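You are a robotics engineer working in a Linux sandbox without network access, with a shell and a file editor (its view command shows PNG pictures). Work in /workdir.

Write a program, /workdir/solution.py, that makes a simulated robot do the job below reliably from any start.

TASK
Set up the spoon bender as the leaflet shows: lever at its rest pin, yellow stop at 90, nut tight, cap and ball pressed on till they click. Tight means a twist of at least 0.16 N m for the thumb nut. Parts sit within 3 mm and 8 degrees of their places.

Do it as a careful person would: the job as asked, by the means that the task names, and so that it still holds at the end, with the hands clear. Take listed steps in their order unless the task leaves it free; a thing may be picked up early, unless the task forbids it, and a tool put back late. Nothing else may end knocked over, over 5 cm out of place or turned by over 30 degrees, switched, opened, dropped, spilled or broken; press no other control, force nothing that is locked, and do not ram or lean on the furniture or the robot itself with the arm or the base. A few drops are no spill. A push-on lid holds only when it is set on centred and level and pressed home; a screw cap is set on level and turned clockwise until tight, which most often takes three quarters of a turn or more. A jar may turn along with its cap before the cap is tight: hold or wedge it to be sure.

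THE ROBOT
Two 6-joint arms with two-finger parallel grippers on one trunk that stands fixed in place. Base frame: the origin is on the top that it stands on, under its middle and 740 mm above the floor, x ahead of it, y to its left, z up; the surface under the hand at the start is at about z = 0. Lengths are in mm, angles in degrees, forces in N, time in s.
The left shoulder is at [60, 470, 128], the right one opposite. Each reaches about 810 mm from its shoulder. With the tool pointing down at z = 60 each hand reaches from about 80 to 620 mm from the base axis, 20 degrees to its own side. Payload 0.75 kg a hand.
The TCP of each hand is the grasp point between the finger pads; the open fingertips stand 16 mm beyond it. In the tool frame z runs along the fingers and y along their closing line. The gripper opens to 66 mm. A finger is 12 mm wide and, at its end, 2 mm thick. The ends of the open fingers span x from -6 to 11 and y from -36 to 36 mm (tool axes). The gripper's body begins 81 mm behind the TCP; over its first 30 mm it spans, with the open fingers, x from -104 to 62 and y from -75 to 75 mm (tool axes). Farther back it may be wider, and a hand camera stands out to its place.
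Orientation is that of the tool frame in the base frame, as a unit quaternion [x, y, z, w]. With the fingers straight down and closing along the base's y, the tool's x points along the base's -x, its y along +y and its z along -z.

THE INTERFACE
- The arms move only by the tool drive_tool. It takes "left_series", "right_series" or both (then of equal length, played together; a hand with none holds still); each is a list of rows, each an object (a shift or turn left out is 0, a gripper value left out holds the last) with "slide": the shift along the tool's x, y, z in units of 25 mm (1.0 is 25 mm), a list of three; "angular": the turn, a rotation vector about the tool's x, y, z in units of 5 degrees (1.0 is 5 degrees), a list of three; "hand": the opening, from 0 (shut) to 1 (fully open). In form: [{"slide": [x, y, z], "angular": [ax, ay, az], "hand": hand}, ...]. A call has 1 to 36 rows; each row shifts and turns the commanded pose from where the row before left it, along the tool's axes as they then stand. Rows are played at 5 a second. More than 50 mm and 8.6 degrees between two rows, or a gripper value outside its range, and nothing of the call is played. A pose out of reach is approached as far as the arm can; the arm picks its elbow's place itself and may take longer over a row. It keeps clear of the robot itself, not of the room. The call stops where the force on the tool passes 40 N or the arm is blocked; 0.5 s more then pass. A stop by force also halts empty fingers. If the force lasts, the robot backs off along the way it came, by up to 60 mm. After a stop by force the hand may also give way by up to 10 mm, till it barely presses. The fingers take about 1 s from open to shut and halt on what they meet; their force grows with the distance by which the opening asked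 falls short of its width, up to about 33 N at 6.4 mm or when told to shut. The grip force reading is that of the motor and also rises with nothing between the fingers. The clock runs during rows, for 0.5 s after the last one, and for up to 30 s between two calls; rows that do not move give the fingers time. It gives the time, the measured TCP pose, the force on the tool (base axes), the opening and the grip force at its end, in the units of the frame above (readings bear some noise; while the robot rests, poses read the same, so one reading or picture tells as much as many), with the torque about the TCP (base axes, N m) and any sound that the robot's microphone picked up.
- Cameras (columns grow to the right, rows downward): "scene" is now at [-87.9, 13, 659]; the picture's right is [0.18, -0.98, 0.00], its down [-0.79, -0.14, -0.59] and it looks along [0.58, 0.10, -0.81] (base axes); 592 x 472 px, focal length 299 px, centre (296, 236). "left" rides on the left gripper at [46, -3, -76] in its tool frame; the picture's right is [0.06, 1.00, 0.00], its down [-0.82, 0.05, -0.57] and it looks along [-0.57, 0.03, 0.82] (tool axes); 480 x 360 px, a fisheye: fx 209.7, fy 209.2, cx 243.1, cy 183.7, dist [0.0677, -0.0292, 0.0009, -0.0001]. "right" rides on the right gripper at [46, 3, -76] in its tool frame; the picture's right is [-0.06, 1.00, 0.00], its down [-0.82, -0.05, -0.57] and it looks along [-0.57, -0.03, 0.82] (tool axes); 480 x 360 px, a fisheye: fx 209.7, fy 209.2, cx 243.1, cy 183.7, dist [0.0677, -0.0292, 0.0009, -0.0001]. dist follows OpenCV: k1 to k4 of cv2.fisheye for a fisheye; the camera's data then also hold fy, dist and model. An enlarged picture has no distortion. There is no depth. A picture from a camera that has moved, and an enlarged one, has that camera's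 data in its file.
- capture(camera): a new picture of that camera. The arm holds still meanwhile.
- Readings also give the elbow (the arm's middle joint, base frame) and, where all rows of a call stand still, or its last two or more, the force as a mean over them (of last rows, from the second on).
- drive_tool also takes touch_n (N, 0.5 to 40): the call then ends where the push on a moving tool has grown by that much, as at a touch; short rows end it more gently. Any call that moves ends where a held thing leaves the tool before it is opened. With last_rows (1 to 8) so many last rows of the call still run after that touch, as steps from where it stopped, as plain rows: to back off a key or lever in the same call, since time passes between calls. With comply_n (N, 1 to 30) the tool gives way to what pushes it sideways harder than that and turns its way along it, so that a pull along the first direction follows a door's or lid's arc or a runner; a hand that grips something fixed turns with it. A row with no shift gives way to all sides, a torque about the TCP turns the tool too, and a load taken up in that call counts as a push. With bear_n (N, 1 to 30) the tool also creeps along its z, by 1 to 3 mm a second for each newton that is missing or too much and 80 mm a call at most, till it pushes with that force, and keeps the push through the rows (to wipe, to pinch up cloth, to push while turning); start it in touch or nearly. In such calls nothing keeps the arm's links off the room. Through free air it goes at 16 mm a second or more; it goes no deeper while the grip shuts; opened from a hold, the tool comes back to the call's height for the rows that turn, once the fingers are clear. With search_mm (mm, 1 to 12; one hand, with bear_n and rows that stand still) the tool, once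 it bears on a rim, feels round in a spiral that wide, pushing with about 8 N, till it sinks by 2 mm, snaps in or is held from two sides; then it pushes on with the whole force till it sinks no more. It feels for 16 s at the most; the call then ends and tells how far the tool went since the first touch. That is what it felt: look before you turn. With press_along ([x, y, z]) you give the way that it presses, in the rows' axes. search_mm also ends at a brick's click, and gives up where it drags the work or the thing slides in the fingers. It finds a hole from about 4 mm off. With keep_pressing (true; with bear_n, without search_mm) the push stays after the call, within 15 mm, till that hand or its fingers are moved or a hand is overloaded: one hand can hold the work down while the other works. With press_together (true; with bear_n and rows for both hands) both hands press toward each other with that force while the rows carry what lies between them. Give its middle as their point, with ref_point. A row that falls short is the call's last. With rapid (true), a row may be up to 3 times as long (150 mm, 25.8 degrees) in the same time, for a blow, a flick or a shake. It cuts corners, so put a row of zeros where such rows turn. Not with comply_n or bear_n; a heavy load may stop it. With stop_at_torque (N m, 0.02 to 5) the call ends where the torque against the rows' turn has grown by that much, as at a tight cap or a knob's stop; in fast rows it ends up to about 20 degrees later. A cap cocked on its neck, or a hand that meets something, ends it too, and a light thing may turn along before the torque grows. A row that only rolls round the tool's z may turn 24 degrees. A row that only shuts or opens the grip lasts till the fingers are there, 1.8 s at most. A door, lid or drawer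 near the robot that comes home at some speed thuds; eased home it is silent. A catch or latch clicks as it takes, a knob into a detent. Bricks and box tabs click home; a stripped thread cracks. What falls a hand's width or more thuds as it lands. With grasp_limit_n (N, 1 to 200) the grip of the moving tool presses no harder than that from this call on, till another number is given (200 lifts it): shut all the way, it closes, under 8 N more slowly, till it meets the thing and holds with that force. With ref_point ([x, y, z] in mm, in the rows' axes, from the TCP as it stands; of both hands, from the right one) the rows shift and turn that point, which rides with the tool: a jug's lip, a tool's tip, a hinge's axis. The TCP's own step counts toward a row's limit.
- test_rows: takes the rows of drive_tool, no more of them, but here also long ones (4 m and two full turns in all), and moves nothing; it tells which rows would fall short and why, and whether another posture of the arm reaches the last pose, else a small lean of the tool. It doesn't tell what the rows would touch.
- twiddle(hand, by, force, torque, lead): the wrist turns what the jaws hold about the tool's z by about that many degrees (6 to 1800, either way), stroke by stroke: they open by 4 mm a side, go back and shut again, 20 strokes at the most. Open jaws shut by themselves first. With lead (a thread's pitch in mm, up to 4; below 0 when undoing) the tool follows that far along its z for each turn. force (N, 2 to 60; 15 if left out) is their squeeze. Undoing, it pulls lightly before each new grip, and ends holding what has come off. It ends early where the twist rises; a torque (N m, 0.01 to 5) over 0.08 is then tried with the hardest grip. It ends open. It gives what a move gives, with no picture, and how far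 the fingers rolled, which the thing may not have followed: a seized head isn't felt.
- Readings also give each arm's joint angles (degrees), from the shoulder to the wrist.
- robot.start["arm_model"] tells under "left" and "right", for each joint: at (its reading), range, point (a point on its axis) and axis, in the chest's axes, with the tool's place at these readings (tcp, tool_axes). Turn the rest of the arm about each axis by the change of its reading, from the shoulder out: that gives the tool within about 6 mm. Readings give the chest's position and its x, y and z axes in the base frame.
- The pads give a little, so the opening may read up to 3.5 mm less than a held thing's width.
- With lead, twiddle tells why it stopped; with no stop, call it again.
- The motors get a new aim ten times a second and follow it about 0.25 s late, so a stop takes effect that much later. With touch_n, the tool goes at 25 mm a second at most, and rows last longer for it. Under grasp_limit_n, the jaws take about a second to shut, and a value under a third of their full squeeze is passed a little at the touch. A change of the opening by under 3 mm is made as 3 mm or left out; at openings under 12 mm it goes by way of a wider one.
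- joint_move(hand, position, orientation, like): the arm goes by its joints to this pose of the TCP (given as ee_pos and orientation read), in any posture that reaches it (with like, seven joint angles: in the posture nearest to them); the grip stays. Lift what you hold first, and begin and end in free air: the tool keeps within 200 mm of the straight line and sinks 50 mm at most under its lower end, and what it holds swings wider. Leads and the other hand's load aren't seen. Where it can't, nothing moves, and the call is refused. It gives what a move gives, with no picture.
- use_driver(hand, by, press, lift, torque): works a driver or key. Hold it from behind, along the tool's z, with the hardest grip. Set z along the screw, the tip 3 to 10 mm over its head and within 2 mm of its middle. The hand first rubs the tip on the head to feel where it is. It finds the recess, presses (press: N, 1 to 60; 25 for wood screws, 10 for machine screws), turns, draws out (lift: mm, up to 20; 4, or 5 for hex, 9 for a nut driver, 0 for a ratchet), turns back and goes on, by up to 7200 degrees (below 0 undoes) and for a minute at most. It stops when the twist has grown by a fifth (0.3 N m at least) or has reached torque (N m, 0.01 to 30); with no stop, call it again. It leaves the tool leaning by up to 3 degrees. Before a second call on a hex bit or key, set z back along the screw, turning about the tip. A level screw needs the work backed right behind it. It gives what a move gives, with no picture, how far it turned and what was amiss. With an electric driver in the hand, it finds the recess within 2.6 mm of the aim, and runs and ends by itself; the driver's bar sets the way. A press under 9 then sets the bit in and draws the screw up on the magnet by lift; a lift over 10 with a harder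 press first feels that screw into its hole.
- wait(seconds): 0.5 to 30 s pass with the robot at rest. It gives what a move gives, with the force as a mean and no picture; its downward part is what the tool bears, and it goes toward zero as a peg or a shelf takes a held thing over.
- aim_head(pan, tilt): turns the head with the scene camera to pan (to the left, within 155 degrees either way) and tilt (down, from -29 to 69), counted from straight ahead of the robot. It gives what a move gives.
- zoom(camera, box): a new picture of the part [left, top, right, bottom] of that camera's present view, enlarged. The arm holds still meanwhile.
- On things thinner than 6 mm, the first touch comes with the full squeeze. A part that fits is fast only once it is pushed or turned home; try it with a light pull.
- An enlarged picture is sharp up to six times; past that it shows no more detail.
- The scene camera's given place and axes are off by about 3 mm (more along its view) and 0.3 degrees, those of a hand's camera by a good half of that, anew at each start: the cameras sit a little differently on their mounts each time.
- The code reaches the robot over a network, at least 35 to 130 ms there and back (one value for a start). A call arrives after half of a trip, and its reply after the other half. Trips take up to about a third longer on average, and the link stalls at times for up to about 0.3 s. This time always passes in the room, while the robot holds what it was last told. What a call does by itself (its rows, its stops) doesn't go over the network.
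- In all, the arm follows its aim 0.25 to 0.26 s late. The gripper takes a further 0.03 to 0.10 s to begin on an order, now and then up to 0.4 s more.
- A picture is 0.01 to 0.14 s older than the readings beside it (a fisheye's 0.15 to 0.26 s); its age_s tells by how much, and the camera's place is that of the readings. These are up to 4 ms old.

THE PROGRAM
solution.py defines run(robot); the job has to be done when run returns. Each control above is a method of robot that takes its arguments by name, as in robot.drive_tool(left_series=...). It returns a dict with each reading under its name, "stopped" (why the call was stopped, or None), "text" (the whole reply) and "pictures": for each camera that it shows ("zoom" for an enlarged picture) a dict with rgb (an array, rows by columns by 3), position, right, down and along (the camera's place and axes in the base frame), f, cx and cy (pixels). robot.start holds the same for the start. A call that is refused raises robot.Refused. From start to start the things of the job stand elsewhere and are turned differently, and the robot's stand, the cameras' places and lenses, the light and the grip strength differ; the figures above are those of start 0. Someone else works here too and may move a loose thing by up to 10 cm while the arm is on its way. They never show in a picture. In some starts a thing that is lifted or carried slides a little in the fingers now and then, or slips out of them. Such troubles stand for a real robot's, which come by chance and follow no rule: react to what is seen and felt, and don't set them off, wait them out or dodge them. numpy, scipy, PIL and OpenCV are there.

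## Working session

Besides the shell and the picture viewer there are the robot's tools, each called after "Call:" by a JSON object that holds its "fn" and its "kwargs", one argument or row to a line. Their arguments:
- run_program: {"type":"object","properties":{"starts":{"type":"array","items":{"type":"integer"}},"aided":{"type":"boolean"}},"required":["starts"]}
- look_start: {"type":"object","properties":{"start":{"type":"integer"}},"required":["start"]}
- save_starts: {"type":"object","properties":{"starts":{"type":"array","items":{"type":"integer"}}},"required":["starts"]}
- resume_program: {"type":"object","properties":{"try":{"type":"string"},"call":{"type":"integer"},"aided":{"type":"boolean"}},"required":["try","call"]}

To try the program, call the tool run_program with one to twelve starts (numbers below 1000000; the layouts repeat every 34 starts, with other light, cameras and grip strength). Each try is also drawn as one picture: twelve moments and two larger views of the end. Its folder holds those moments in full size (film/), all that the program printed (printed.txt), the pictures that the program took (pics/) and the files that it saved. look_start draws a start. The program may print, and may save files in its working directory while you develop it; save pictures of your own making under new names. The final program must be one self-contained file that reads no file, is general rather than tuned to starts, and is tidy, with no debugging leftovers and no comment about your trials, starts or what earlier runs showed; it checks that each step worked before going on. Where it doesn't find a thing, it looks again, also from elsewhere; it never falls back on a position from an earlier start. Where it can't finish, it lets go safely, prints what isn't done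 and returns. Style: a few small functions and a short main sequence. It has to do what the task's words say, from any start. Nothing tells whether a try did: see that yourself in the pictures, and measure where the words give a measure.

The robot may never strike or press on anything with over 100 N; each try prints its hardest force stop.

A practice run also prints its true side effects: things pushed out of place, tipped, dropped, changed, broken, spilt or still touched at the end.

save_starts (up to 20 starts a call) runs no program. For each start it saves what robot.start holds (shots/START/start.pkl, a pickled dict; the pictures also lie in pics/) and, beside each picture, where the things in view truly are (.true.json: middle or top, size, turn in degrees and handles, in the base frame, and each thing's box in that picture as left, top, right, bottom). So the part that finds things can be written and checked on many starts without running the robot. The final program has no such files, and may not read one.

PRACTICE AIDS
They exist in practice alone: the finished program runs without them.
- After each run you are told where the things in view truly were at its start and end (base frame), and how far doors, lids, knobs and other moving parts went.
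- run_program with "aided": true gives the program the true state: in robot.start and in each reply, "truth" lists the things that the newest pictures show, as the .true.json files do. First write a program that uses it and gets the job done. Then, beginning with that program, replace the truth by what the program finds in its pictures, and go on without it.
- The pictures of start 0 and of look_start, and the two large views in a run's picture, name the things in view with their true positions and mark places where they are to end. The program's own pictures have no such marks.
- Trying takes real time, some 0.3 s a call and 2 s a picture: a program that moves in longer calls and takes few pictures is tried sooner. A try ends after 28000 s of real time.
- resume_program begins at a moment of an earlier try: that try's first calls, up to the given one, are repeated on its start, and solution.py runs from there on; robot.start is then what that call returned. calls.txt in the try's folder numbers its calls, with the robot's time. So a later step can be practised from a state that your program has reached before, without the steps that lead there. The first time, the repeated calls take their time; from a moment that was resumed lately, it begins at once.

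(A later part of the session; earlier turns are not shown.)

```bash
cd /workdir && cat dev/src/d_arm.py dev/src/e_world.py dev/src/f_find.py
```

```text
# ---------------------------------------------------------------- the arms

SHOULDER = {"left": shift(60, 470, 128), "right": shift(60, -470, 128)}
JOINT_SIGN = {"left": np.array([-1, 1, 1, -1, 1, -1]), "right": np.ones(6)}
JOINT_LOW = np.array([-130, -45, 28, -100, 16, -160])
JOINT_HIGH = np.array([130, 67, 168, 100, 120, 160])
UPPER_ARM, FOREARM, WRIST = (60, 0, 300), 300, (0, 0, -200)
SAG = np.array([0, 0.9, 0.5, 0, 0, 0])       # how far the joints rest from their command
LAG = np.array([5, 5, 9, 5, 5, 5])           # more than they ever trail it in free air
RUN_UP = np.array([0.8, 1.9, 1.5, 0, 0, 0])  # more than the joints' friction bands
STIFFNESS = np.repeat([4.8, 1.2], 3)         # N m a degree
UP, DOWN = np.array([0, 0, 1.0]), turn("y", 180)
STILL = {"slide": [0, 0, 0]}


def forward(side, q):
    elbow = SHOULDER[side] @ turn("z", q[0]) @ turn("y", q[1]) @ shift(*UPPER_ARM)
    wrist = elbow @ turn("y", q[2]) @ shift(z=FOREARM)
    return wrist @ turn("z", q[3]) @ turn("y", q[4]) @ turn("z", q[5]) @ shift(z=-WRIST[2])


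def inverse(side, tool):
    """Joint angles for a tool pose, or None if it is out of reach."""
    x, y, z = carry(inv(SHOULDER[side]) @ tool, WRIST)
    upper, crank = norm(UPPER_ARM), np.arctan2(UPPER_ARM[0], UPPER_ARM[2])
    cosine = (x * x + y * y + z * z - upper ** 2 - FOREARM ** 2) / (2 * upper * FOREARM)
    if abs(cosine) > 1:
        return None
    bend = np.arccos(cosine)
    rise = np.arctan2(np.hypot(x, y), z) - np.arctan2(FOREARM * np.sin(bend), upper + FOREARM * cosine)
    q = np.degrees([np.arctan2(y, x), rise - crank, bend + crank])
    wrist = turn("y", -q[1] - q[2]) @ turn("z", -q[0]) @ tool
    return np.r_[q, heading(wrist[:2, 2]), lean(wrist[:3, 2]), heading([-wrist[2, 0], wrist[2, 1]])]


def rows_through(poses):
    steps = [step_between(a, b) for a, b in zip(poses, poses[1:])]
    return [{"slide": list(step[:3] / 25), "angular": list(step[3:] / 5)} for step in steps]


class Arm:
    """One arm: its readings, the errors found in them, and its moves in true coordinates."""

    def __init__(self, robot, side):
        self.robot, self.side = robot, side
        self.offsets, self.camera_error = np.zeros(6), np.eye(4)
        self.read(robot.start)
        self.lens = robot.start["pictures"][side]
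        self.nominal_mount = inv(self.reading) @ camera_pose(self.lens)
        self.aim, self.shut, self.clicked, self.tare, self.way_up = self.q - SAG, False, False, 0.0, None

    def read(self, reply):
        self.reply, self.width = reply, reply[self.side + "_gripper_width"]
        self.reading = shift(*reply[self.side + "_ee_pos"])
        self.reading[:3, :3] = Rotation.from_quat(reply[self.side + "_orientation"]).as_matrix()
        q = np.delete(reply[self.side + "_joint angles"], 2) * JOINT_SIGN[self.side]
        grain = np.repeat([0.05, 0.04], 3)
        self.q = q + least_squares(
            lambda d: np.r_[step_between(self.reading, forward(self.side, q + d)) / grain, d / 0.03],
            np.zeros(6), max_nfev=2).x

    @property
    def tool(self):
        return forward(self.side, self.q + self.offsets)

    @property
    def mount(self):
        return self.nominal_mount @ self.camera_error

    def allows(self, q):
        """Whether a true posture lies well within the joints' ranges."""
        return q is not None and ((q - self.offsets > JOINT_LOW) & (q - self.offsets < JOINT_HIGH)).all()

    def drive(self, rows, aim, **options):
        """Plays rows that lead to the commanded posture `aim`; tells why they were stopped, if they were."""
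        for first in range(0, len(rows), 36):
            self.read(self.robot.drive_tool(**{self.side + "_series": rows[first:first + 36]}, **options))
            self.clicked |= any(sound in str(self.reply.get("heard")) for sound in ("snap", "click"))
            stopped = "a pose is out of reach" if "out of reach" in self.reply["text"] else self.reply["stopped"]
            if stopped:
                break
        self.aim = self.q - SAG if stopped or aim is None else aim
        if "left the tool" in str(self.reply["stopped"]) and not self.holding:
            raise Trouble("the part slipped out of the fingers")
        return stopped

    def swing(self, *postures, pace=30):
        """Goes through true postures, all joints turning evenly; the command keeps its lead."""
        aims = [self.aim] + [q - self.offsets + self.aim - self.q for q in postures]
        poses = [forward(self.side, self.aim)]
        for a, b in zip(aims, aims[1:]):
            probe = [forward(self.side, q) for q in np.linspace(a, b, 7)]
            steps = np.array([step_between(*pair) for pair in zip(probe, probe[1:])]) * 6
            count = int(max(norm(steps[:, :3], axis=1).max() / pace, norm(steps[:, 3:], axis=1).max() / 7)) + 1
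            poses += [forward(self.side, q) for q in np.linspace(a, b, count + 1)[1:]]
        stopped = self.drive(rows_through(poses) + [STILL], aims[-1])
        if stopped:
            raise Trouble("a move was cut short: " + stopped)
        if (abs(self.aim + SAG - self.q) > LAG).any():
            self.aim = self.q - SAG
            raise Trouble("the arm did not get where it was sent")

    def go(self, tool, pace=20):
        q = inverse(self.side, tool)
        if q is None:
            raise Trouble("a pose is out of reach")
        self.swing(q, pace=pace)

    def slide(self, way, pace=12, **options):
        """A straight shift; tells why it was stopped, if it was."""
        aim, count = forward(self.side, self.aim), int(norm(way) / pace) + 1
        rows = [{"slide": list(aim[:3, :3].T @ way / count / 25)}] * count
        return self.drive(rows + [STILL], inverse(self.side, shift(*way) @ aim), **options)

    def roll(self, angle, pace, **options):
        """Turns the hand about the middle of its pads; tells why it was stopped, if it was."""
        count = int(abs(angle) / pace) + 1
        rows = [{"angular": [0, 0, angle / count / 5]}] * count
        return self.drive(rows + [STILL], self.aim + [0, 0, 0, 0, 0, angle], ref_point=PADS, **options)

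    def push(self, force, torque=(0, 0, 0)):
        """Pushes against so much more force and torque, straining each joint by its share."""
        aim = self.aim + self.strain(force, torque)
        self.drive(rows_through([forward(self.side, q) for q in (self.aim, aim)]) + [STILL] * 2, aim, rapid=True)

    def relax(self):
        """Takes all strain off the joints, so that the hand stays where it is when it is freed."""
        self.push(*(np.negative(self.reply[self.side + key]) for key in ("_ft_force", "_ft_torque")))
        self.aim = self.q - SAG

    def approach(self, tool, point=(0, 0, 0)):
        """Brings a point of the tool down on its place so that no joint turns back through its friction."""
        goal, q = carry(tool, point), inverse(self.side, tool)
        if q is None:
            raise Trouble("a pose is out of reach")
        run_up = carry(forward(self.side, q - RUN_UP), WRIST) - carry(tool, WRIST)
        for share in (2, 1.15, 0.7):
            self.go(shift(*share * run_up) @ tool)
        for offset in (0.35 * run_up, 0.04 * run_up + 3 * UP, 0):
            self.slide(goal + offset - carry(self.tool, point))
        self.tare += self.load

    @property
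    def load(self):
        """How much harder the tool is pushed up than at the end of its last approach."""
        return self.reply[self.side + "_ft_force"][2] - self.tare

    def strain(self, force, torque=(0, 0, 0)):
        """How far each joint is commanded past the arm when the tool meets a force and a torque."""
        ways = [step_between(self.tool, forward(self.side, q)) for q in self.q + self.offsets + np.eye(6)]
        wrench = np.array([np.degrees(force) / 1000, torque]) @ self.tool[:3, :3]
        return -(ways @ wrench.ravel()) / STIFFNESS

    @property
    def holding(self):
        return self.shut and self.width > 4

    @property
    def twist(self):
        return self.reply[self.side + "_ft_torque"][2]

    def jaws(self, width, **options):
        self.shut = width == 0
        self.drive([{"hand": float(np.clip(width / 66, 0, 1))}, STILL], self.aim, **options)

    def look(self, point=None, radius=None, fingers=False):
        """An enlarged view round a point, or a wide one; the fingers are blanked unless they are wanted."""
        box, local = [100, 0, 380, 280], 130 * UP
        if point is not None:
            local = carry(inv(self.tool @ self.mount), point)
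            angle = np.arctan2(norm(local[:2]), local[2])
            bent = angle * np.polyval([*self.lens["dist"][::-1], 1], angle ** 2) * self.lens["f"]
            half = np.clip(radius / norm(local) * self.lens["f"], 40, 140)
            middle = local[:2] / norm(local[:2]) * bent + [self.lens["cx"], self.lens["cy"]]
            middle = np.clip(middle, half, [480 - half, 360 - half])
            box = [*(middle - half), *(middle + half)]
        picture = self.robot.zoom(camera=self.side, box=[int(v) for v in box])["pictures"]["zoom"]
        q, seen_from = self.q, inv(forward(self.side, self.q)) @ camera_pose(picture)
        view = View(picture, lambda: forward(self.side, q + self.offsets) @ seen_from @ self.camera_error, local[2])
        if not fingers:
            corners = np.hstack([finger_corners(self.width, back) + [[1, 0, 1]] for back in (0, 26, 66)])
            pair = [(self.tool, lambda eye, p=points: joined([(p, p)])) for points in corners.reshape(2, -1, 3)]
            view.clear &= cv2.dilate(view.covered(pair), np.ones((7, 7))) == 0
        return view


# ---------------------------------------------------------------- the bench and the calibration

ARM_SPREAD = [1, 0.5, 0.7, 3, 3, 3] + [1.5] * 3 + [0.2] * 3      # joint offsets, camera mount
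HEAD_SPREAD = [2.5, 2.5, 5, 0.3, 0.3, 0.3]
COARSE, FINE = (50, 40, 30, 20, 12, 8, 4, 3, 2), (12, 8, 4, 3, 2)   # how far edges are sought, in pixels
MARGINS = (1, -3, -7)                # gaps kept to things, which are reckoned amply: usual, and in tight places
TABLE = Box((-200, -900, -40), (900, 900, 0))
ROBOT_SOLIDS = [(shift(), Turned([(55, 0, 20), (35, 0, 700)]))] + [
    (shift(*pose[:2, 3]), Turned([(104, 0, 25), (70, 0, 160)])) for pose in SHOULDER.values()]


class Bench:
    """What is known of the bench: the plate, the parts, the obstacles, and the errors of arms and cameras."""

    def __init__(self, robot):
        self.robot = robot
        self.arms = {side: Arm(robot, side) for side in ("left", "right")}
        self.head_error, self.plate, self.first_plate = np.eye(4), None, None
        self.sightings, self.errors = [], np.zeros(33)
        self.poses, self.solids, self.clutter = {}, list(ROBOT_SOLIDS), np.zeros((0, 3))
        self.loose, self.mistakes = list(PARTS), {name: [] for name in PARTS}
        self.strayed, self.margin = set(), MARGINS[0]

    def look(self, point=None, radius=None):
        """The scene camera's whole view, or its view round a point of the last whole one."""
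        if point is None:
            picture = self.robot.capture(camera="scene")["pictures"]["scene"]
        else:
            half = max(radius * self.whole.f / norm(point - self.whole.pose[:3, 3]), 39) * np.array([1.254, 1])
            middle = np.clip(self.whole.pixels(point), half, self.whole.size - half)
            box = [int(v) for v in (*(middle - half), *(middle + half))]
            picture = self.robot.zoom(camera="scene", box=box)["pictures"]["zoom"]
        view = View(picture, lambda: camera_pose(picture) @ self.head_error)
        if point is None:
            self.whole = view
        return view

    def learn(self, view, fit, expected):
        """Adds a sighting, with the pose that its thing should have before the camera, and refits all errors."""
        doubt = inv(fit.weight + 1e-6 * np.eye(6)) + np.diag([0.3] * 3 + [0.08] * 3) ** 2
        self.sightings.append((inv(view.pose) @ fit.pose, expected, np.linalg.cholesky(inv(doubt)).T))
        spread = np.r_[ARM_SPREAD, ARM_SPREAD, HEAD_SPREAD, 50, 50, 10]

        def misfit(errors):
            self.adopt(errors)
            misses = [root @ step_between(seen, expect()) for seen, expect, root in self.sightings]
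            return np.concatenate([errors / spread, *misses])

        self.adopt(least_squares(misfit, self.errors, max_nfev=4, x_scale=spread).x)

    def learn_from_plate(self, view, fit):
        locate = view.locate
        self.learn(view, fit, lambda: inv(locate()) @ self.plate)

    def adopt(self, errors):
        self.errors = errors
        for arm, own in zip(self.arms.values(), errors[:24].reshape(2, 12)):
            arm.offsets, arm.camera_error = own[:6], nudge(own[6:])
        self.head_error = nudge(errors[24:30])
        self.plate = self.first_plate @ shift(*errors[30:32]) @ turn("z", errors[32])

    def seat(self, name):
        part = PARTS[name]
        return (self.plate if part.on == "plate" else self.poses[part.on]) @ part.seat

    def repeats(self, name, pose):
        """How often a sighting of a part in this pose has come to nothing."""
        gaps = [(pose - mistake)[:3] for mistake in self.mistakes[name]]
        return sum(norm(gap[:, 3]) < 15 and norm(gap[:, 2]) < 0.5 for gap in gaps)

    def credit(self, name, fit):
        """A fit's support, less for an odd attitude and for repeats."""
        if fit.pose is None:
            return 0
        return fit.support * 0.7 ** self.repeats(name, fit.pose) * (1 if name == BALL or upright(fit.pose) else 0.88)

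    def things(self, without=None):
        """Pose and shape of everything known but one part."""
        parts = [(pose, PARTS[name].shape) for name, pose in self.poses.items() if name != without]
        return self.solids + [(self.plate, solid) for solid in (BASE, PAD, POST, REST_PIN, *FEET)] + parts

    def tops(self):
        """Pose and box of the level tops on which a part may lie."""
        lever = [] if LEVER in self.loose else [(self.poses[LEVER], Lever.bar)]
        return [(shift(), TABLE), (self.plate, BASE), (self.plate, PAD)] + lever

    def gaps(self, points, without=None):
        return distance(self.things(without), points)


def distance(things, points):
    return np.min([solid.distance(carry(inv(pose), points)) for pose, solid in things], axis=0)


def facing(side, point, yaw=0.0, tilt=0.0):
    """A tool pose at a point: yaw counts from the arm's own direction, tilt points the fingers outward."""
    outward = heading(point - SHOULDER[side][:3, 3])
    return shift(*point) @ turn("z", outward) @ turn("y", -tilt) @ turn("z", yaw) @ DOWN


def park(arm):
    posture = np.array([-8 if arm.side == "left" else 8, -20, 108, 0, 92, 0])
    if norm(arm.q + arm.offsets - posture) > 10:
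        arm.swing(posture)


def find_plate(bench):
    view = bench.look()
    red, green, blue = np.moveaxis(view.rgb, 2, 0)
    spots = view.on_level(np.argwhere((blue > 1.5 * red + 4) & (blue > 1.15 * green))[:, ::-1], PLATE_TOP)
< truncated lines 297-315 >
...pport > 0.5


def sight_fingers(bench, arm):
    arm.jaws(40)
    view = arm.look(arm.tool[:3, 3], 36, fingers=True)
    view.pose = arm.mount
    fit = refine([view], finger_shape(arm.width), np.eye(4), [2] * 3 + [0.2] * 3, COARSE[2:])
    if fit.support > 0.6:
        bench.learn(view, fit, lambda: inv(arm.mount))
    arm.jaws(66)


def calibrate(bench):
    """Finds the plate, then the errors of both arms by looking at it from several sides."""
    for arm in bench.arms.values():
        park(arm)
    bench.robot.aim_head(pan=15, tilt=55)
    find_plate(bench)
    middle = carry(bench.plate, [25, 10, 0])
    looks = {"left": [((0, 0, 140), 0, 0), ((-10, 0, 120), 70, 0), ((-50, 30, 120), 0, 20),
                      ((-20, 0, 120), -60, 0), ((-40, -70, 120), -90, 0)],
             "right": [((-60, -130, 160), 0, 35), ((-110, -150, 130), 30, 15), ((-20, -130, 130), -40, 30)]}
    for side, arm in bench.arms.items():
        sight_fingers(bench, arm)
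        good = 0
        for offset, yaw, tilt in looks[side]:
            tool = facing(side, middle + offset, yaw, tilt)
            if arm.allows(inverse(side, tool)):
                arm.go(tool, pace=30)
                good += sight_plate(bench, arm)
        park(arm)
        if good < 2:
            raise Trouble(f"the {side} hand's camera does not find the plate")


# ---------------------------------------------------------------- finding things

# The parts' tints against the table's, the most telling first.
TINTS = {BALL: (-0.7, 1.1, 0.15), CAP: (-0.4, -0.76, -0.3), "angle stop": (-0.23, 0.13, -1.06),
         NUT: (-0.7, 0.16, -0.66), "spacer ring": (-0.8, 0.32, -0.5), LEVER: (-0.9, -0.12, 0.25),
         "roller": (0.35, -0.08, 0.17), "forming die": (-0.3, -0.07, 0.16), "tall stop": (-0.25, -0.06, 0.15)}
LYING = {BALL: [80.5], "angle stop": [79.5], NUT: [90, 63]}      # tilts; other parts lie level
EITHER_WAY = ("spacer ring", "forming die", "roller")            # alike at both ends
SURE, CLEAR, LIKELY, FAINT = 0.62, 0.5, 0.45, 0.35               # supports of a fit
LEAFLET_FACE, LEAFLET = Box((-210, 0, 0), (210, 301, 0)), Box((-210, 0, -170), (210, 301, 0))


def mosaic(bench):
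    """One sharp view of the whole working area, joined from six enlarged pictures."""
    whole, rows = bench.look(), []
    for top in (132, 250):
        boxes = [[left, top, left + 148, top + 118] for left in (74, 222, 370)]
        tiles = [bench.robot.zoom(camera="scene", box=box)["pictures"]["zoom"] for box in boxes]
        means = [whole.rgb[y0:y1, x0:x1].mean((0, 1)) for x0, y0, x1, y1 in boxes]
        gains = [np.float32(mean / tile["rgb"].mean((0, 1))) for tile, mean in zip(tiles, means)]
        rows.append(np.hstack([tile["rgb"] * gain for tile, gain in zip(tiles, gains)]))
    picture = dict(tiles[0], rgb=np.vstack(rows), cy=tiles[0]["cy"] + len(rows[0]))
    return View(picture, whole.locate)


def find_furniture(bench):
    """The two leaflets, the back wall behind them, and the left wall, where the table's brightness drops."""
    view, wall = bench.whole, Box((0, -2000, 0), (500, 2000, 1500))
    for ys in (range(-60, 420, 5), range(-660, -330, 5)):
        spots = np.array([[x, y, 0.0] for x in range(370, 640, 5) for y in ys])
        guesses = [view.match(LEAFLET_FACE, turn("z", yaw) @ turn("x", 61.7), spots) for yaw in range(-114, -65, 2)]
        bench.solids.append((shift(-5) @ likeliest(guesses, 1)[0][1], LEAFLET))
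    bench.solids.append((shift(max(pose[0, 3] for pose, _ in bench.solids) + 200), wall))
    ys = np.arange(540, 760, 2.0)
    brightness = sample(view.tones[..., 0], view.pixels([[[x, y, 0] for x in range(250, 480, 6)] for y in ys]))
    drop = np.clip(brightness[:-4] - brightness[4:], -0.25, 0.25).mean(1)
    bench.solids.append((shift(y=ys[drop.argmax()]) @ turn("z", 90), wall))


def mark(name):
    """A point of a part round which its tint shows."""
    return np.array([90, 0, 10] if name == LEVER else [0, 0, 0.85 * PARTS[name].height])


def resting(name, tilt, yaw=0):
    """A part's pose on the table, with its mark over the origin."""
    pose = turn("z", yaw) @ turn("y", tilt) @ shift(*-mark(name))
    return shift(z=-heights(name, pose).min()) @ pose


def attitudes(name):
    """The poses in which a part usually rests, and those in which it may also."""
    if name == LEVER:
        return [turn("z", yaw) @ resting(name, 0) for yaw in range(0, 360, 4)], []
    lying = [turn("z", yaw) @ pose for pose in [resting(name, tilt) for tilt in LYING.get(name, [90])]
             for yaw in range(0, 360, 12)]
    if name == BALL:
        return lying + [resting(name, 0)], []
    return [resting(name, 0)], lying + [resting(name, 180)] * (name not in EITHER_WAY)


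def fits(view, name, guesses, rise, count=6):
    """A part's fits that start from the likeliest guesses (score, pose); rise: how far heights may be off."""
    for _, pose in likeliest(guesses, count):
        spin = 4 if name == LEVER else 0.01
        spread = [4, 4, rise, 0.2, 0.2, spin] if abs(pose[2, 2]) > 0.9 else [rise, 4, 4, 8, 1, 0.01]
        for reaches in (FINE, FINE[2:]):
            yield refine([view], PARTS[name].shape, pose, spread, reaches)


def best_fit(view, name, choices, credit=lambda fit: fit.support):
    """Of some fits of a part, the one that explains most of a view."""
    def merit(fit):
        return (credit(fit) - 0.3) * view.shows(view.outline(PARTS[name].shape, fit.pose)[1]).sum()

    return max(choices, key=merit, default=NO_FIT)


def patches(bench, view, name):
    """The pixels of a part's tint, in open view, that nothing known accounts for; in small groups."""
    known = [(pose, PARTS[other].shape) for other, pose in bench.poses.items()
             if other != name and (other != LEVER or LEVER in bench.loose)]
    known += [(bench.plate, solid) for solid in (POST, REST_PIN)] + ROBOT_SOLIDS[1:]
    leeway = [0.35, 0.1, 0.14] + 0.25 * np.abs(TINTS[name])
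    mask = (norm((view.tints - TINTS[name]) / leeway, axis=2) < 1) & (view.covered(known) == 0)
    mask = cv2.dilate(cv2.erode(mask.astype(np.uint8), np.ones((4, 4))), np.ones((17, 17)))
    pixels = np.argwhere(mask[::3, ::3])[:, ::-1] * 3
    rays = np.array([view.on_level(pixels, z) for z in (10, 50, 90, 130)])
    nearest = [40, -430 if name in bench.strayed else -290]      # another job's parts lie to the right
    return grouped(pixels[(rays[0, :, :2] > nearest).all(1) & (distance(bench.solids, rays) > 0).all(0)], 120)


def stands(bench, view, pixels, height):
    """For each level top, the spots on it over which a point at some height would show in these pixels."""
    for frame, box in bench.tops():
        spots = view.on_level(pixels, height + carry(frame, box.high)[2]) - height * UP
        spots = spots[(box.distance(carry(inv(frame), spots)) < 1) & (distance(bench.tops(), spots + UP) > 0)]
        if len(spots):
            yield spots


def find_part(bench, view, name):
    """Searches a view for a part, on the table and on the bender."""
    guesses, groups = [], patches(bench, view, name)
    for poses in attitudes(name):
        for patch in groups:
            matches = [view.match(PARTS[name].shape, pose, spots) for pose in poses
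                       for spots in stands(bench, view, patch, carry(pose, mark(name))[2])]
            guesses += likeliest(matches, 3)
        fit = best_fit(view, name, fits(view, name, guesses, 0.1, 36), lambda fit: bench.credit(name, fit))
        if fit.support > SURE and name not in bench.strayed:
            break
    return fit


def survey(bench):
    """Finds the loose parts, and the other things on the table, with both arms out of the way."""
    for arm in bench.arms.values():
        park(arm)
    view = mosaic(bench)
    bench.poses = {name: pose for name, pose in bench.poses.items() if name not in bench.loose}
    for name in filter(bench.loose.__contains__, TINTS):
        fit = find_part(bench, view, name)
        if bench.credit(name, fit) > SURE:
            bench.poses[name] = fit.pose
    known = cv2.dilate(view.covered(bench.things()[len(bench.solids):]), np.ones((9, 9)))
    other = cv2.erode((norm(view.tints / [0.6, 0.07, 0.11], axis=2) > 1).astype(np.uint8), np.ones((3, 3))) > known
    spots = view.on_level(np.argwhere(other[::3, ::3])[:, ::-1] * 3, 20)
    bench.clutter = spots[(spots[:, 0] > 40) & (distance(bench.solids, spots) > 0)]


def backing(bench, views, name, pose):
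    """How well all the views that should show a part in this pose bear it out."""
    supports, shape = [0.35, 0.35], PARTS[name].shape
    for view in views:
        sight_line = np.linspace(framing(name, pose)[0], view.pose[:3, 3], 60)[1:20]
        if view.shows(view.outline(shape, pose)[1]).mean() > 0.7 and bench.gaps(sight_line, name).min() > 0:
            guess = view.match(shape, placed(pose, 0), grid(9, 1) + pose[:3, 3])
            supports.append(clearest(fits(view, name, [guess], 0.1)).support)
    return np.mean(supports) * 0.9 ** bench.repeats(name, pose)


def scout(bench, name):
    """Looks for a part also from the hands, which see what is hidden from the head."""
    views = [mosaic(bench)]
    for side, bearings in (("left", (-10, -35, -60)), ("right", (20, 45, 65))):
        arm = bench.arms[side]
        for bearing, roll in itertools.product(bearings, (-90, 90)):
            arm.swing(np.array([bearing, 5, 85, 0, 90, roll]))
            views.append(arm.look())
        park(arm)
    poses = [find_part(bench, view, name).pose for view in views] + bench.mistakes[name]
    for score, pose in likeliest([(backing(bench, views, name, pose), pose) for pose in poses if pose is not None], 1):
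        if score > LIKELY:
            bench.poses[name] = pose


def framing(name, pose):
    """The point and the radius of a view that shows a part."""
    half = PARTS[name].height / 2
    return (carry(pose, [70, 0, 10]), 110) if name == LEVER else (carry(pose, half * UP), half + 35)


def aligned(name, pose, like):
    """A part's pose, spun about its axis, if it is round, to be as near to another pose as it can."""
    spin = inv(pose) @ like
    return pose if name == LEVER else pose @ turn("z", heading([spin[0, 0] + spin[1, 1], spin[1, 0] - spin[0, 1]]))


def spots_round(name, pose):
    """The spots near the one on which a part rests."""
    return grid(24, 0.9) + [*carry(pose, mark(name))[:2], heights(name, pose).min()]


def matches_on(view, name, poses, spots):
    """A part's best match on some spots for each pose, also higher and lower, as the camera's place is unsure."""
    return [view.match(PARTS[name].shape, pose, spots + rise * UP) for pose in poses for rise in (-7, 0, 7)]


def fit_near(view, name, pose):
    """A part's best fit near a pose; shadows and gleams mislead, so it is sought from many starts."""
    spots, yaws = spots_round(name, pose), [0] if upright(pose) and name != LEVER else range(-9, 10, 3)
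    poses = [turn("z", yaw) @ shift(*-spots.mean(0)) @ pose for yaw in yaws]
    guesses = [guess for group in grouped(spots, 8) for guess in likeliest(matches_on(view, name, poses, group), 2)]
    best = clearest(fits(view, name, guesses, 3, 30))
    level = shift(z=(pose - best.pose)[2, 3]) @ best.pose
    guesses = [(0, shift(*step + rise * UP) @ level) for step in grid(6, 3) for rise in (-4, 3)]
    return clearest([best, *fits(view, name, guesses, 3, len(guesses))])


def look_closely(bench, arm, name, laid):
    """Measures a part from the hand that hovers over it; tells whether it lies as it was thought to.

    Unless a hand has just laid it there, it has to show well, and it may lie end for end.
    """
    pose = bench.poses.pop(name)
    middle, radius = framing(name, pose)
    view = arm.look(middle, radius)
    ends = [0] if laid or upright(pose) or name in EITHER_WAY else [0, 180]
    same = clearest(fit_near(view, name, shift(*middle) @ turn("z", end) @ shift(*-middle) @ pose) for end in ends)
    others = fits(view, name, matches_on(view, name, sum(attitudes(name), []), spots_round(name, pose)), 3)
    fit = best_fit(view, name, [same] + [fit._replace(support=0.8 * fit.support) for fit in others])
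    NOTE("  close", SHOW("close_" + name, fit.pose))
    if fit.support < (FAINT if laid else CLEAR):
        bench.mistakes[name].append(pose)
        raise Trouble(f"the {name} is not where it was seen")
    bench.poses[name] = aligned(name, fit.pose, pose)
    return abs(step_between(pose, bench.poses[name])).max() < 15


def sight_lever(bench, views, plate):
    """Measures how the lever is turned on its post, by the sides of its bar; tells whether they are seen."""
    post = shift(*PARTS[LEVER].seat[:3, 3])
    for angles, enough in ((lever_angle(bench) + np.arange(-2, 2.2, 0.7), 0.4), (np.arange(-2, 50, 0.7), 0.55)):
        poses = sorted((plate @ post @ turn("z", angle) for angle in angles), key=lambda pose: -sum(
            view.match(bar_sides, placed(pose, 0), pose[None, :3, 3])[0] for view in views))
        fit = clearest(refine(views, bar_sides, pose, [0.3, 0.3, 0.3, 0.1, 0.1, 1], FINE[1:]) for pose in poses[:3])
        NOTE("  lever %.2f" % heading((inv(plate) @ fit.pose)[:2, 0]), SHOW("lever", fit.pose))
        if fit.support > enough:
            bench.poses[LEVER] = bench.plate @ inv(plate) @ fit.pose
            return True
    return False


def lever_angle(bench):
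    return heading((inv(bench.plate) @ bench.poses[LEVER])[:2, 0])


def sight_seat(bench, arm, name, near, strict=False):
    """A part's seat as the hand that hovers over it sees it; near: its enlarged view; strict: the lever must show."""
    views = [arm.look(), near]
    plate = refine(views, plate_shape, bench.plate, [1, 1, 1, 0.3, 0.3, 0.3], FINE).pose
    if PARTS[name].on == LEVER and not sight_lever(bench, views, plate) and strict:
        raise Trouble("the lever is not seen on its post")
    return plate @ inv(bench.plate) @ bench.seat(name)


def find_on_seat(bench, arm, name):
    """Looks at a seat from the hand that hovers over it; if the part is on its pin, notes its pose."""
    bench.poses.pop(name, None)
    point, radius = framing(name, bench.seat(name))
    view = arm.look(point, max(radius, 60))
    seat = sight_seat(bench, arm, name, view)
    spots, yaws = grid(1.5, 0.5) + seat[:3, 3], range(-6, 7, 2) if name == LEVER else [0]
    guesses = [view.match(PARTS[name].shape, turn("z", yaw) @ placed(seat, 0), spots + rise * UP)
               for rise in range(0, int(PARTS[name].depth) + 2, 2) for yaw in yaws]
    fit = best_fit(view, name, fits(view, name, guesses, 2, 18))
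    NOTE("  close", SHOW("close_" + name, fit.pose))
    NOTE("  seat", step_between(seat, fit.pose))
    if fit.support > LIKELY and norm(step_between(seat, fit.pose)[:2]) < 3.5:
        bench.poses[name] = bench.seat(name) @ inv(seat) @ fit.pose


def off_seat(bench, name):
    """How far from its seat a part is known to be."""
    return norm((bench.poses[name] - bench.seat(name))[:3, 3]) if name in bench.poses else np.inf
```

```bash
cd /workdir && cat dev/src/g_plan.py dev/src/h_hands.py
```

```text
# ---------------------------------------------------------------- planning

Plan = namedtuple("Plan", "arm hold width goal")     # hold: the tool's pose in the part's frame
HOVER, SPARE = 60, 11        # height for a last look; opening beyond a part's width
DICE = np.random.default_rng(0)                      # so that a second attempt takes another grip


def route(arm, tool):
    """The postures that lead down to a tool pose from well above everything, or None."""
    low, near = (inverse(arm.side, shift(z=height) @ tool) for height in (0, HOVER))
    if low is None or near is None:
        return None
    reach = norm(carry(inv(SHOULDER[arm.side]) @ tool, WRIST)[:2])
    hub, high = (inverse(arm.side, SHOULDER[arm.side] @ turn("z", low[0]) @ shift(out, 0, up) @ DOWN)
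                 for out, up in ((350, 70), (np.clip(reach, 290, 520), 45)))
    hub[5] = near[5]
    high[3:] = (hub[3:] + near[3:]) / 2
    return [hub, high, near, low]


def reaches(arm, tool):
    """Whether an arm gets to a tool pose and over it, with the hand clear of its own shoulder."""
    rail = carry(inv(SHOULDER[arm.side]) @ tool, JAW_RAIL.filled(200))
    postures = (inverse(arm.side, shift(z=height) @ tool) for height in (0, HOVER))
    return norm(rail[:, :2], axis=1).min() > 103 and all(map(arm.allows, postures))


def tightness(bench, arm, tool, width, name):
    """How close to things the arm comes on its way to a tool pose; infinite where it cannot go."""
    if not reaches(arm, tool):
        return np.inf
    postures = route(arm, tool)
    postures = np.linspace(postures[:-1], postures[1:], 4, axis=1)[:, 1:].reshape(-1, 6)
    fingers, body, links = [], [], []
    for k, q in enumerate(postures):
        pose, opening = forward(arm.side, q), width if k > 5 else 66
        ends = np.vstack([finger_corners(opening, back) for back in (0, 6, 13, 21, 30, 40, 52, 66, 82)])
        fingers.append(carry(pose, np.vstack([ends, (ends[::2] + ends[1::2]) / 2])))
        body.append(carry(pose, HAND_BODY))
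        upper = SHOULDER[arm.side] @ turn("z", q[0]) @ turn("y", q[1])
        links += [carry(upper, [20, 0, 300]), *np.linspace(carry(upper, UPPER_ARM), carry(pose, WRIST), 6)]
    fingers, body = np.vstack(fingers), np.vstack(body)
    gap = min(bench.gaps(fingers, name).min(), bench.gaps(body, name).min() - 5,
              bench.gaps(np.array(links)).min() - 45, body[:, 2].min() - 6)
    if gap < bench.margin or crowding(bench, body, 14) > 3:
        return np.inf
    return 120 / min(gap - bench.margin + 1, 15) + 3 * crowding(bench, fingers, 4) ** 0.5


def crowding(bench, points, radius):
    """How many points of the clutter on the table have one of these points low over them."""
    low = points[points[:, 2] < 25, :2]
    return (cKDTree(low).query(bench.clutter[:, :2], distance_upper_bound=radius)[0] < radius).sum() if len(low) else 0


def holds(name, pose):
    """The ways to grip a part where it lies: hold, width and how little it is liked."""
    floor, grips = heights(name, pose).min(), PARTS[name].grips[:1 if upright(pose) else None]
    for rank, (frame, width, spins, reach) in enumerate(grips):
        tips = finger_corners(width + SPARE, 0)
        for spin, pitch in itertools.product(spins, range(5, 361, 5)):
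            hold = frame @ turn("z", spin) @ turn("y", pitch) @ shift(-PAD_MIDDLE, 0, reach - TIP)
            tool = pose @ hold
            if tool[2, 2] < -0.6 and abs(tool[2, 1]) < 0.55:
                short = max(floor + 1.5 - carry(tool, tips)[:, 2].min(), 0) / -tool[2, 2]
                dislike = lean(-tool[:3, 2]) + 60 * abs(tool[2, 1]) + 3 * short + 40 * (rank > 0)
                if reach - short > 3:
                    yield hold @ shift(z=-short), width, dislike


def upright(pose):
    return lean(pose[:3, 2]) < 25


def heights(name, pose):
    """The heights of points all over a part's outline."""
    eyes = np.array([(900, 0, 0), (-900, 0, 0), (0, 900, 0), (0, -900, 0), (1, 0, 900)])
    return carry(pose, np.vstack([PARTS[name].shape(eye)[0] for eye in eyes] + [PARTS[name].height * UP]))[:, 2]


def spun(goal, hold):
    """A round part's lying pose, spun so that the hand comes from above."""
    return goal if abs(goal[2, 2]) > 0.9 else goal @ turn("z", heading(-goal[2]) - heading(hold[:, 2]))


def cheapest(bench, name, pose, arms, goals, most_slant=180):
    """The safest way to take a part from a pose to one of the goal poses, or None."""
    options = [(cost + 5 * DICE.random(), Plan(arm, hold, width, None))
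               for hold, width, cost in holds(name, pose) if lean(-hold[:3, 2]) <= most_slant
               for arm in arms if reaches(arm, pose @ hold)]
    best, least = None, np.inf
    for cost, plan in sorted(options, key=lambda option: option[0]):
        ends = [spun(goal, plan.hold) for goal in goals]
        tilts = np.array([lean(-(goal @ plan.hold)[:3, 2]) for goal in ends])
        if not ends or tilts.min() > 61 or cost + tilts.min() + 16 > least:
            continue
        cost += tightness(bench, plan.arm, pose @ plan.hold, plan.width + SPARE, name)
        for k in np.argsort(tilts):
            if tilts[k] <= 61 and cost + tilts[k] + 8 < least:
                total = cost + tilts[k] + tightness(bench, plan.arm, ends[k] @ plan.hold, plan.width + SPARE, name)
                if total < least:
                    best, least = plan._replace(goal=ends[k]), total
    return best


def free_spot(bench, name):
    """The clearest place on the table that both arms reach."""
    spots = grid(130, 15) + [210, 10, 10]
    spots = spots[(spots[:, 0] > 160) & (np.hypot(spots[:, 0] - 60, abs(spots[:, 1]) + 470) < 540)]
    room = bench.gaps(spots, name)
    if len(bench.clutter):
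        room = np.minimum(room, np.sort(norm(spots[:, None] - bench.clutter, axis=2), axis=1)[:, :8].max(1))
    return spots[np.argmax(np.minimum(room, 90) - 0.05 * norm(spots - [210, 10, 0], axis=1))] * [1, 1, 0]


def plan_fitting(bench, name, pose):
    if not upright(pose):
        return None
    goals = [bench.seat(name) @ turn("z", spin) for spin in ([0] if name == LEVER else range(0, 360, 30))]
    return cheapest(bench, name, pose, [bench.arms["left"]], goals, 1 if name in (NUT, CAP, BALL) else 21)


def poses_at(name, spot, tilt):
    """A part's poses with some tilt on a spot, turned all ways round."""
    pose = turn("y", tilt) @ shift(-70 if name == LEVER else 0, 0, -PARTS[name].height / 2)
    pose = shift(z=-heights(name, pose).min()) @ pose
    return [shift(*spot) @ turn("z", yaw) @ pose for yaw in range(0, 360, 20)]


def plan_moving(bench, name, pose):
    """A move to a free spot that stands the part up, or else lays it so that the next move can."""
    spot, arms, outline = free_spot(bench, name), bench.arms.values(), PARTS[name].shape(900 * UP + 1)[0]
    standing = [goal for goal in poses_at(name, spot, 0) if bench.gaps(carry(goal, outline), name).min() > 8]
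    plan = cheapest(bench, name, pose, arms, standing)
    if plan or upright(pose):
        return plan
    lying = poses_at(name, spot, LYING.get(name, [90])[0])
    good = np.array([cheapest(bench, name, goal, arms, standing) is not None for goal in lying])
    for chosen in (good & np.roll(good, 1) & np.roll(good, -1), good):
        plan = plan or cheapest(bench, name, pose, arms, list(itertools.compress(lying, chosen)))
    for tilt in (105, 180) if pose[2, 2] < -0.9 else ():
        plan = plan or cheapest(bench, name, pose, arms, poses_at(name, spot, tilt))
    return plan


def plan_next(bench, name):
    """The next move for a part, or None, and whether it leads to the seat."""
    for margin in MARGINS:
        bench.margin = margin
        direct = plan_fitting(bench, name, bench.poses[name])
        plan = direct or plan_moving(bench, name, bench.poses[name])
        if plan:
            break
    bench.margin = MARGINS[0]
    return plan, direct is not None


# ---------------------------------------------------------------- taking and putting

def come_down(arm, tool):
    """Goes from anywhere above the bench to hover over a tool pose."""
    postures = route(arm, tool)
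    if postures is None:
        raise Trouble("a pose is out of reach")
    arm.swing(*postures[:3])
    arm.way_up = postures[2::-1]


def draw_in(arm):
    """Goes back up the way that the arm last came down."""
    postures, arm.way_up = arm.way_up, None
    if postures:
        rise = forward(arm.side, postures[0])[2, 3] - arm.tool[2, 3]
        if rise > 15:
            arm.slide(rise * UP, pace=15)
        arm.swing(*postures[1:])


def lower(arm, tool, point, beyond=0.0, push=9.0):
    """Lowers a point of the tool onto its place, or until it meets a push; tells what is left to go."""
    goal = carry(tool, point)
    left = carry(arm.tool, point) - goal
    stride = np.clip((arm.tool - forward(arm.side, arm.q + arm.offsets + arm.strain(push * UP)))[2, 3], 2, 9)
    for _ in range(50):
        if left[2] + beyond < 0.7 or arm.load > push:
            break
        if arm.slide(-np.clip(left[2] + beyond, 1.2, stride) * UP - np.clip(left, -1, 1) * [0.6, 0.6, 0]):
            break
        left = carry(arm.tool, point) - goal
    return left[2]


def held_pose(arm, name, guess):
    """The pose of the gripped part in the tool's frame, where it may have slid or pivoted."""
    if not arm.holding:
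        raise Trouble(f"the {name} is not in the hand")
    tool, pad, lever = arm.tool, shift(PAD_MIDDLE, 0, TIP - 7), name == LEVER
    shape, half = PARTS[name].shape, PARTS[name].height / 2
    view = arm.look(carry(tool @ guess, [37, 0, 10] if lever else half * UP), 70 if lever else half + 25, fingers=True)
    slides = grid(4, 1)[:, [0, 2, 1]] @ tool[:3, :3].T
    spins = range(-18, 19, 2 if lever else 6) if lever or abs(guess[2, 2]) < 0.9 else [0]
    turned = [tool @ pad @ turn("y", pitch) @ turn("z", spin) @ inv(pad) @ guess
              for spin in spins for pitch in range(-15, 16, 5 if lever else 3)]
    best = NO_FIT
    for slip in (0, 7, 14, 21):
        expected = shift(z=-slip) @ tool @ guess
        matches = [view.match(shape, placed(pose, 0), pose[:3, 3] + slides - slip * UP) for pose in turned]
        for start in [expected] + [pose for _, pose in likeliest(matches, 3)]:
            fit = refine([view], shape, expected, [3, 3, 3, 4, 4, 8 if lever else 0.01], FINE, start)
            best = clearest([best, fit])
        if best.support > 0.6:
            break
    if best.support < 0.42:
        raise Trouble(f"the {name} is not where it should be in the hand")
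    return inv(tool) @ best.pose


def hover(bench, name, plan, laid):
    """Brings an open hand over a part; tells whether the part lies as the plan supposes."""
    park(bench.arms["right" if plan.arm.side == "left" else "left"])
    plan.arm.jaws(66)
    come_down(plan.arm, bench.poses[name] @ plan.hold)
    return look_closely(bench, plan.arm, name, laid)


def grasp(bench, name, plan):
    """Closes the hovering hand on a part; gives the part's pose in the tool's frame."""
    arm, tool = plan.arm, bench.poses[name] @ plan.hold
    arm.jaws(plan.width + SPARE)
    arm.approach(shift(z=heights(name, bench.poses[name]).max() + TIP + 3 - tool[2, 3]) @ tool)
    stuck = lower(arm, tool, [0, 0, 0])
    held = inv(arm.tool) @ bench.poses.pop(name)
    if stuck > 3:
        raise Trouble(f"the fingers met something beside the {name}")
    arm.relax()
    arm.jaws(0, grasp_limit_n=200)
    if abs(arm.width + 1 - plan.width) > (4 if name == BALL else 3):
        arm.jaws(plan.width + SPARE)
        raise Trouble(f"the grip missed the {name}")
    return shift(y=-(held @ plan.hold)[1, 3]) @ held


def take(bench, name, plan):
    """Picks a part up; gives its pose in the tool's frame."""
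    held, plan.arm.clicked = grasp(bench, name, plan), False
    plan.arm.slide(HOVER * UP, pace=15)
    held = held_pose(plan.arm, name, held)
    draw_in(plan.arm)
    return held


def let_go(bench, arm, name, pose):
    arm.relax()
    arm.jaws(arm.width + SPARE + arm.shut)
    bench.poses[name] = pose
    arm.slide(HOVER * UP, pace=15)


def set_down(bench, name, plan, held):
    arm = plan.arm
    come_down(arm, plan.goal @ plan.hold)
    held = held_pose(arm, name, held)
    tool = aligned(name, plan.goal, arm.tool @ held) @ inv(held)
    arm.approach(shift(z=6) @ tool)
    lower(arm, tool, [0, 0, 0], beyond=5, push=4)
    let_go(bench, arm, name, plan.goal)
    draw_in(arm)


def sink(arm, name, tool, foot):
    """Lowers a held part as far as it goes without force, feeling for the way where it stands on a rim."""
    for feel in (True, True, False):
        stuck = lower(arm, tool, foot, beyond=4, push=4.5)
        aside = norm((carry(arm.tool, foot) - carry(tool, foot))[:2])
        NOTE("  stuck", carry(arm.tool, foot) - carry(tool, foot), arm.reply["left_ft_force"], arm.width)
        if stuck < PARTS[name].loose or aside > 6 or not arm.holding:
            return arm.holding and aside <= 6
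        if feel:
            arm.drive([STILL] * 2, None, bear_n=9, search_mm=3, press_along=list(-arm.reading[2, :3]))
    return False


def insert(bench, name, plan, held):
    """Brings the held part over its pin or into its hole, measuring both from one place."""
    arm, depth = plan.arm, PARTS[name].depth
    come_down(arm, shift(z=depth - 25) @ plan.goal @ plan.hold)
    for _ in range(4):
        seat = sight_seat(bench, arm, name, arm.look(bench.seat(name)[:3, 3], 70))
        held = held_pose(arm, name, held)
        tool, foot = aligned(name, seat, arm.tool @ held) @ inv(held), held[:3, 3]
        arm.approach(shift(z=depth + 2.5) @ tool, foot)
        NOTE("  entry", carry(arm.tool, foot) - carry(tool, foot), step_between(arm.tool, tool)[3:])
        if sink(arm, name, tool, foot):
            return
        arm.slide((tool[2, 3] + depth + 35 - arm.tool[2, 3]) * UP)
    raise Trouble(f"the {name} does not go in")
```

```bash
cd /workdir && cat dev/src/i_job.py
```

```text
# ---------------------------------------------------------------- the job

PITCH = 1.5                              # of the nut's thread
ENOUGH_TWIST, AMPLE_TWIST = 0.22, 0.3    # N m; both leave a margin over the 0.16 that is asked
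AT_REST = -0.3                           # the lever's angle at its rest pin


def pull_up(arm):
    """Turns the seated nut slowly with a firm grip, at most until the pads slip; tells whether it got tight."""
    arm.roll(5, 2)
    friction, twists = arm.twist, [0.0]
    arm.jaws(0, grasp_limit_n=200)
    while len(twists) < 15 and twists[-1] < AMPLE_TWIST:
        arm.roll(2.5, 1.3)
        twists.append(arm.twist - friction)
        NOTE("  tight %.1f %.1f" % (arm.q[5], arm.aim[5] - arm.q[5]), friction, arm.twist, arm.width)
    return twists[-1] >= AMPLE_TWIST or sorted(twists)[-3] > ENOUGH_TWIST


def tighten(arm):
    """Spins the gripped nut down stroke by stroke and pulls it up; tells whether it got tight."""
    place = carry(arm.tool, PADS)
    for _ in range(16):
        before = arm.q[5]
        seated = arm.roll(150 - before, 15, stop_at_torque=0.12)
        NOTE("  stroke %.0f" % (arm.q[5] - before), arm.twist, carry(arm.tool, PADS) - place, arm.width)
        place[2] -= PITCH * (arm.q[5] - before) / 360
        if not arm.holding or norm(place - carry(arm.tool, PADS)) > 8:
            break
        arm.relax()
        arm.jaws(42)
        arm.slide(place - carry(arm.tool, PADS))
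        if arm.roll(-150 - arm.q[5], 22):
            break
        arm.slide(place - carry(arm.tool, PADS))
        NOTE("  regrip", carry(arm.tool, PADS) - place)
        if seated and pull_up(arm):
            return True
        arm.jaws(0, grasp_limit_n=12)
    return False


def press(bench, arm, name):
    """Pushes on a part's top with the shut fingertips, ever harder, until it clicks."""
    tip, top = [PAD_MIDDLE, 0, TIP], carry(bench.poses[name], PARTS[name].height * UP)
    tool = shift(*top - carry(arm.tool, tip)) @ arm.tool
    arm.jaws(0)
    for force in (18, 32, 48, 64):
        arm.approach(shift(z=4) @ tool, tip)
        lower(arm, tool, tip, beyond=6, push=3)
        arm.push(force * UP)
        NOTE("  press", force, carry(arm.tool, tip) - top, arm.reply["left_ft_force"])
        arm.relax()
        arm.slide(45 * UP, pace=15)
        if arm.clicked:
            break
    arm.jaws(66)


def fit_part(bench, name, plan):
    """Puts a part on, unless it is on already, makes it fast and checks that it sits."""
    arm = plan.arm
    if off_seat(bench, name) < PARTS[name].loose:
        grasp(bench, name, plan)
        arm.slide(-8 * UP)
    else:
        insert(bench, name, plan, take(bench, name, plan))
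    tight = name != NUT or tighten(arm)
    let_go(bench, arm, name, bench.seat(name))
    find_on_seat(bench, arm, name)
    if name in (CAP, BALL) and not arm.clicked and off_seat(bench, name) < PARTS[name].loose:
        press(bench, arm, name)
        find_on_seat(bench, arm, name)
    draw_in(arm)
    if off_seat(bench, name) > 4 or not tight or name in (CAP, BALL) and not arm.clicked:
        raise Trouble(f"the {name} is not fast on its seat")


def locate(bench, name, attempt):
    """Finds a part; after failed attempts it is also sought on its seat and from the hands."""
    if attempt:
        bench.poses.pop(name, None)
        bench.strayed.add(name)
    plan = attempt % 2 and plan_fitting(bench, name, bench.seat(name))
    if plan:
        come_down(plan.arm, bench.seat(name) @ plan.hold)
        find_on_seat(bench, plan.arm, name)
        draw_in(plan.arm)
    if name not in bench.poses:
        survey(bench)
    if name not in bench.poses or len(bench.mistakes[name]) > 1:
        scout(bench, name)
    if name not in bench.poses:
        raise Trouble(f"the {name} is not found")


def mount(bench, name, attempt):
    """Brings a part onto its seat, by way of a free spot if it lies badly."""
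    locate(bench, name, attempt)
    laid = False
    for _ in range(8):
        plan, direct = plan_next(bench, name)
        if plan is None:
            break
        if not hover(bench, name, plan, laid):
            draw_in(plan.arm)
        elif direct:
            fit_part(bench, name, plan)
            bench.loose.remove(name)
            return
        else:
            set_down(bench, name, plan, take(bench, name, plan))
            laid = True
    bench.mistakes[name].append(bench.poses[name])
    raise Trouble(f"no hand can get at the {name}")


def swing_lever(bench, arm, angle):
    """Turns the gripped lever round its post, never turning back through its friction."""
    goal, way = heading(carry(inv(bench.plate), arm.tool[:3, 3])) + angle, np.sign(angle)
    for _ in range(40):
        point = carry(inv(bench.plate), arm.tool[:3, 3])
        left = (goal - heading(point)) * way
        if left < 0.1:
            break
        step = way * np.clip(0.7 * left, 0.35, 6)
        if arm.slide(bench.plate[:3, :3] @ (carry(turn("z", step), point) - point)):
            break


def rest_lever(bench):
    """Checks that the lever lies at its rest pin, and leads it there by its far end if not."""
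    arm = bench.arms["left"]
    name, height, width = (LEVER, 22, 10) if BALL in bench.loose else (BALL, 43.5, 33)
    hold = min((shift(145, 0, height) @ turn("z", spin) @ DOWN @ shift(-PAD_MIDDLE, 0, 7 - TIP) for spin in (90, 270)),
               key=lambda hold: tightness(bench, arm, bench.poses[LEVER] @ hold, width + SPARE, name))
    arm.jaws(66)
    come_down(arm, bench.poses[LEVER] @ hold)
    for slack in (0.15, 0.35, 0.55, 0.75, 0.95):
        seat = sight_seat(bench, arm, BALL, arm.look(bench.seat(BALL)[:3, 3], 70), strict=True)
        error = lever_angle(bench) - AT_REST
        if abs(error) < 0.5:
            return draw_in(arm)
        tool = seat @ inv(PARTS[BALL].seat) @ hold
        arm.jaws(width + SPARE)
        arm.approach(shift(z=26) @ tool)
        lower(arm, tool, [0, 0, 0])
        arm.jaws(0, grasp_limit_n=15)
        swing_lever(bench, arm, -error - np.sign(error) * slack)
        let_go(bench, arm, LEVER, bench.poses[LEVER] @ turn("z", -error))
    raise Trouble("the lever is not at its rest pin")


def back_off(bench):
    """Leaves both hands open and parked; what one still holds is set down on a free spot."""
    for arm in bench.arms.values():
        draw_in(arm)
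        if arm.holding:
            tool = facing(arm.side, free_spot(bench, None) + (TIP + 2) * UP)
            come_down(arm, shift(z=35) @ tool)
            arm.approach(shift(z=60) @ tool)
            lower(arm, tool, [0, 0, 0], push=5)
            arm.jaws(arm.width + SPARE)
            draw_in(arm)
        park(arm)
        arm.jaws(66)


def persist(bench, step, attempts):
    """Runs a step, which is told the number of the attempt, until it works; tells whether it did."""
    for attempt in range(attempts):
        try:
            if attempt:
                back_off(bench)
            step(attempt)
            return True
        except (Trouble, bench.robot.Refused) as trouble:
            print(trouble)
    return False


def assemble(bench):
    """Does the leaflet's steps in their order; gives what is not done."""
    if not persist(bench, lambda _: calibrate(bench), 3):
        return list(PARTS)
    find_furniture(bench)
    rested = True
    for name in PARTS:
        if not persist(bench, lambda attempt: mount(bench, name, attempt), 10):
            break
        if name in (LEVER, NUT, BALL) or not bench.loose:
            rested = persist(bench, lambda _: rest_lever(bench), 3)
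    return bench.loose + ["lever at its rest pin"] * (not rested)


def run(robot):
    bench = Bench(robot)
    undone = assemble(bench)
    persist(bench, lambda _: back_off(bench), 3)
    print("Not done: " + ", ".join(undone) if undone else "The spoon bender is set up.")
```

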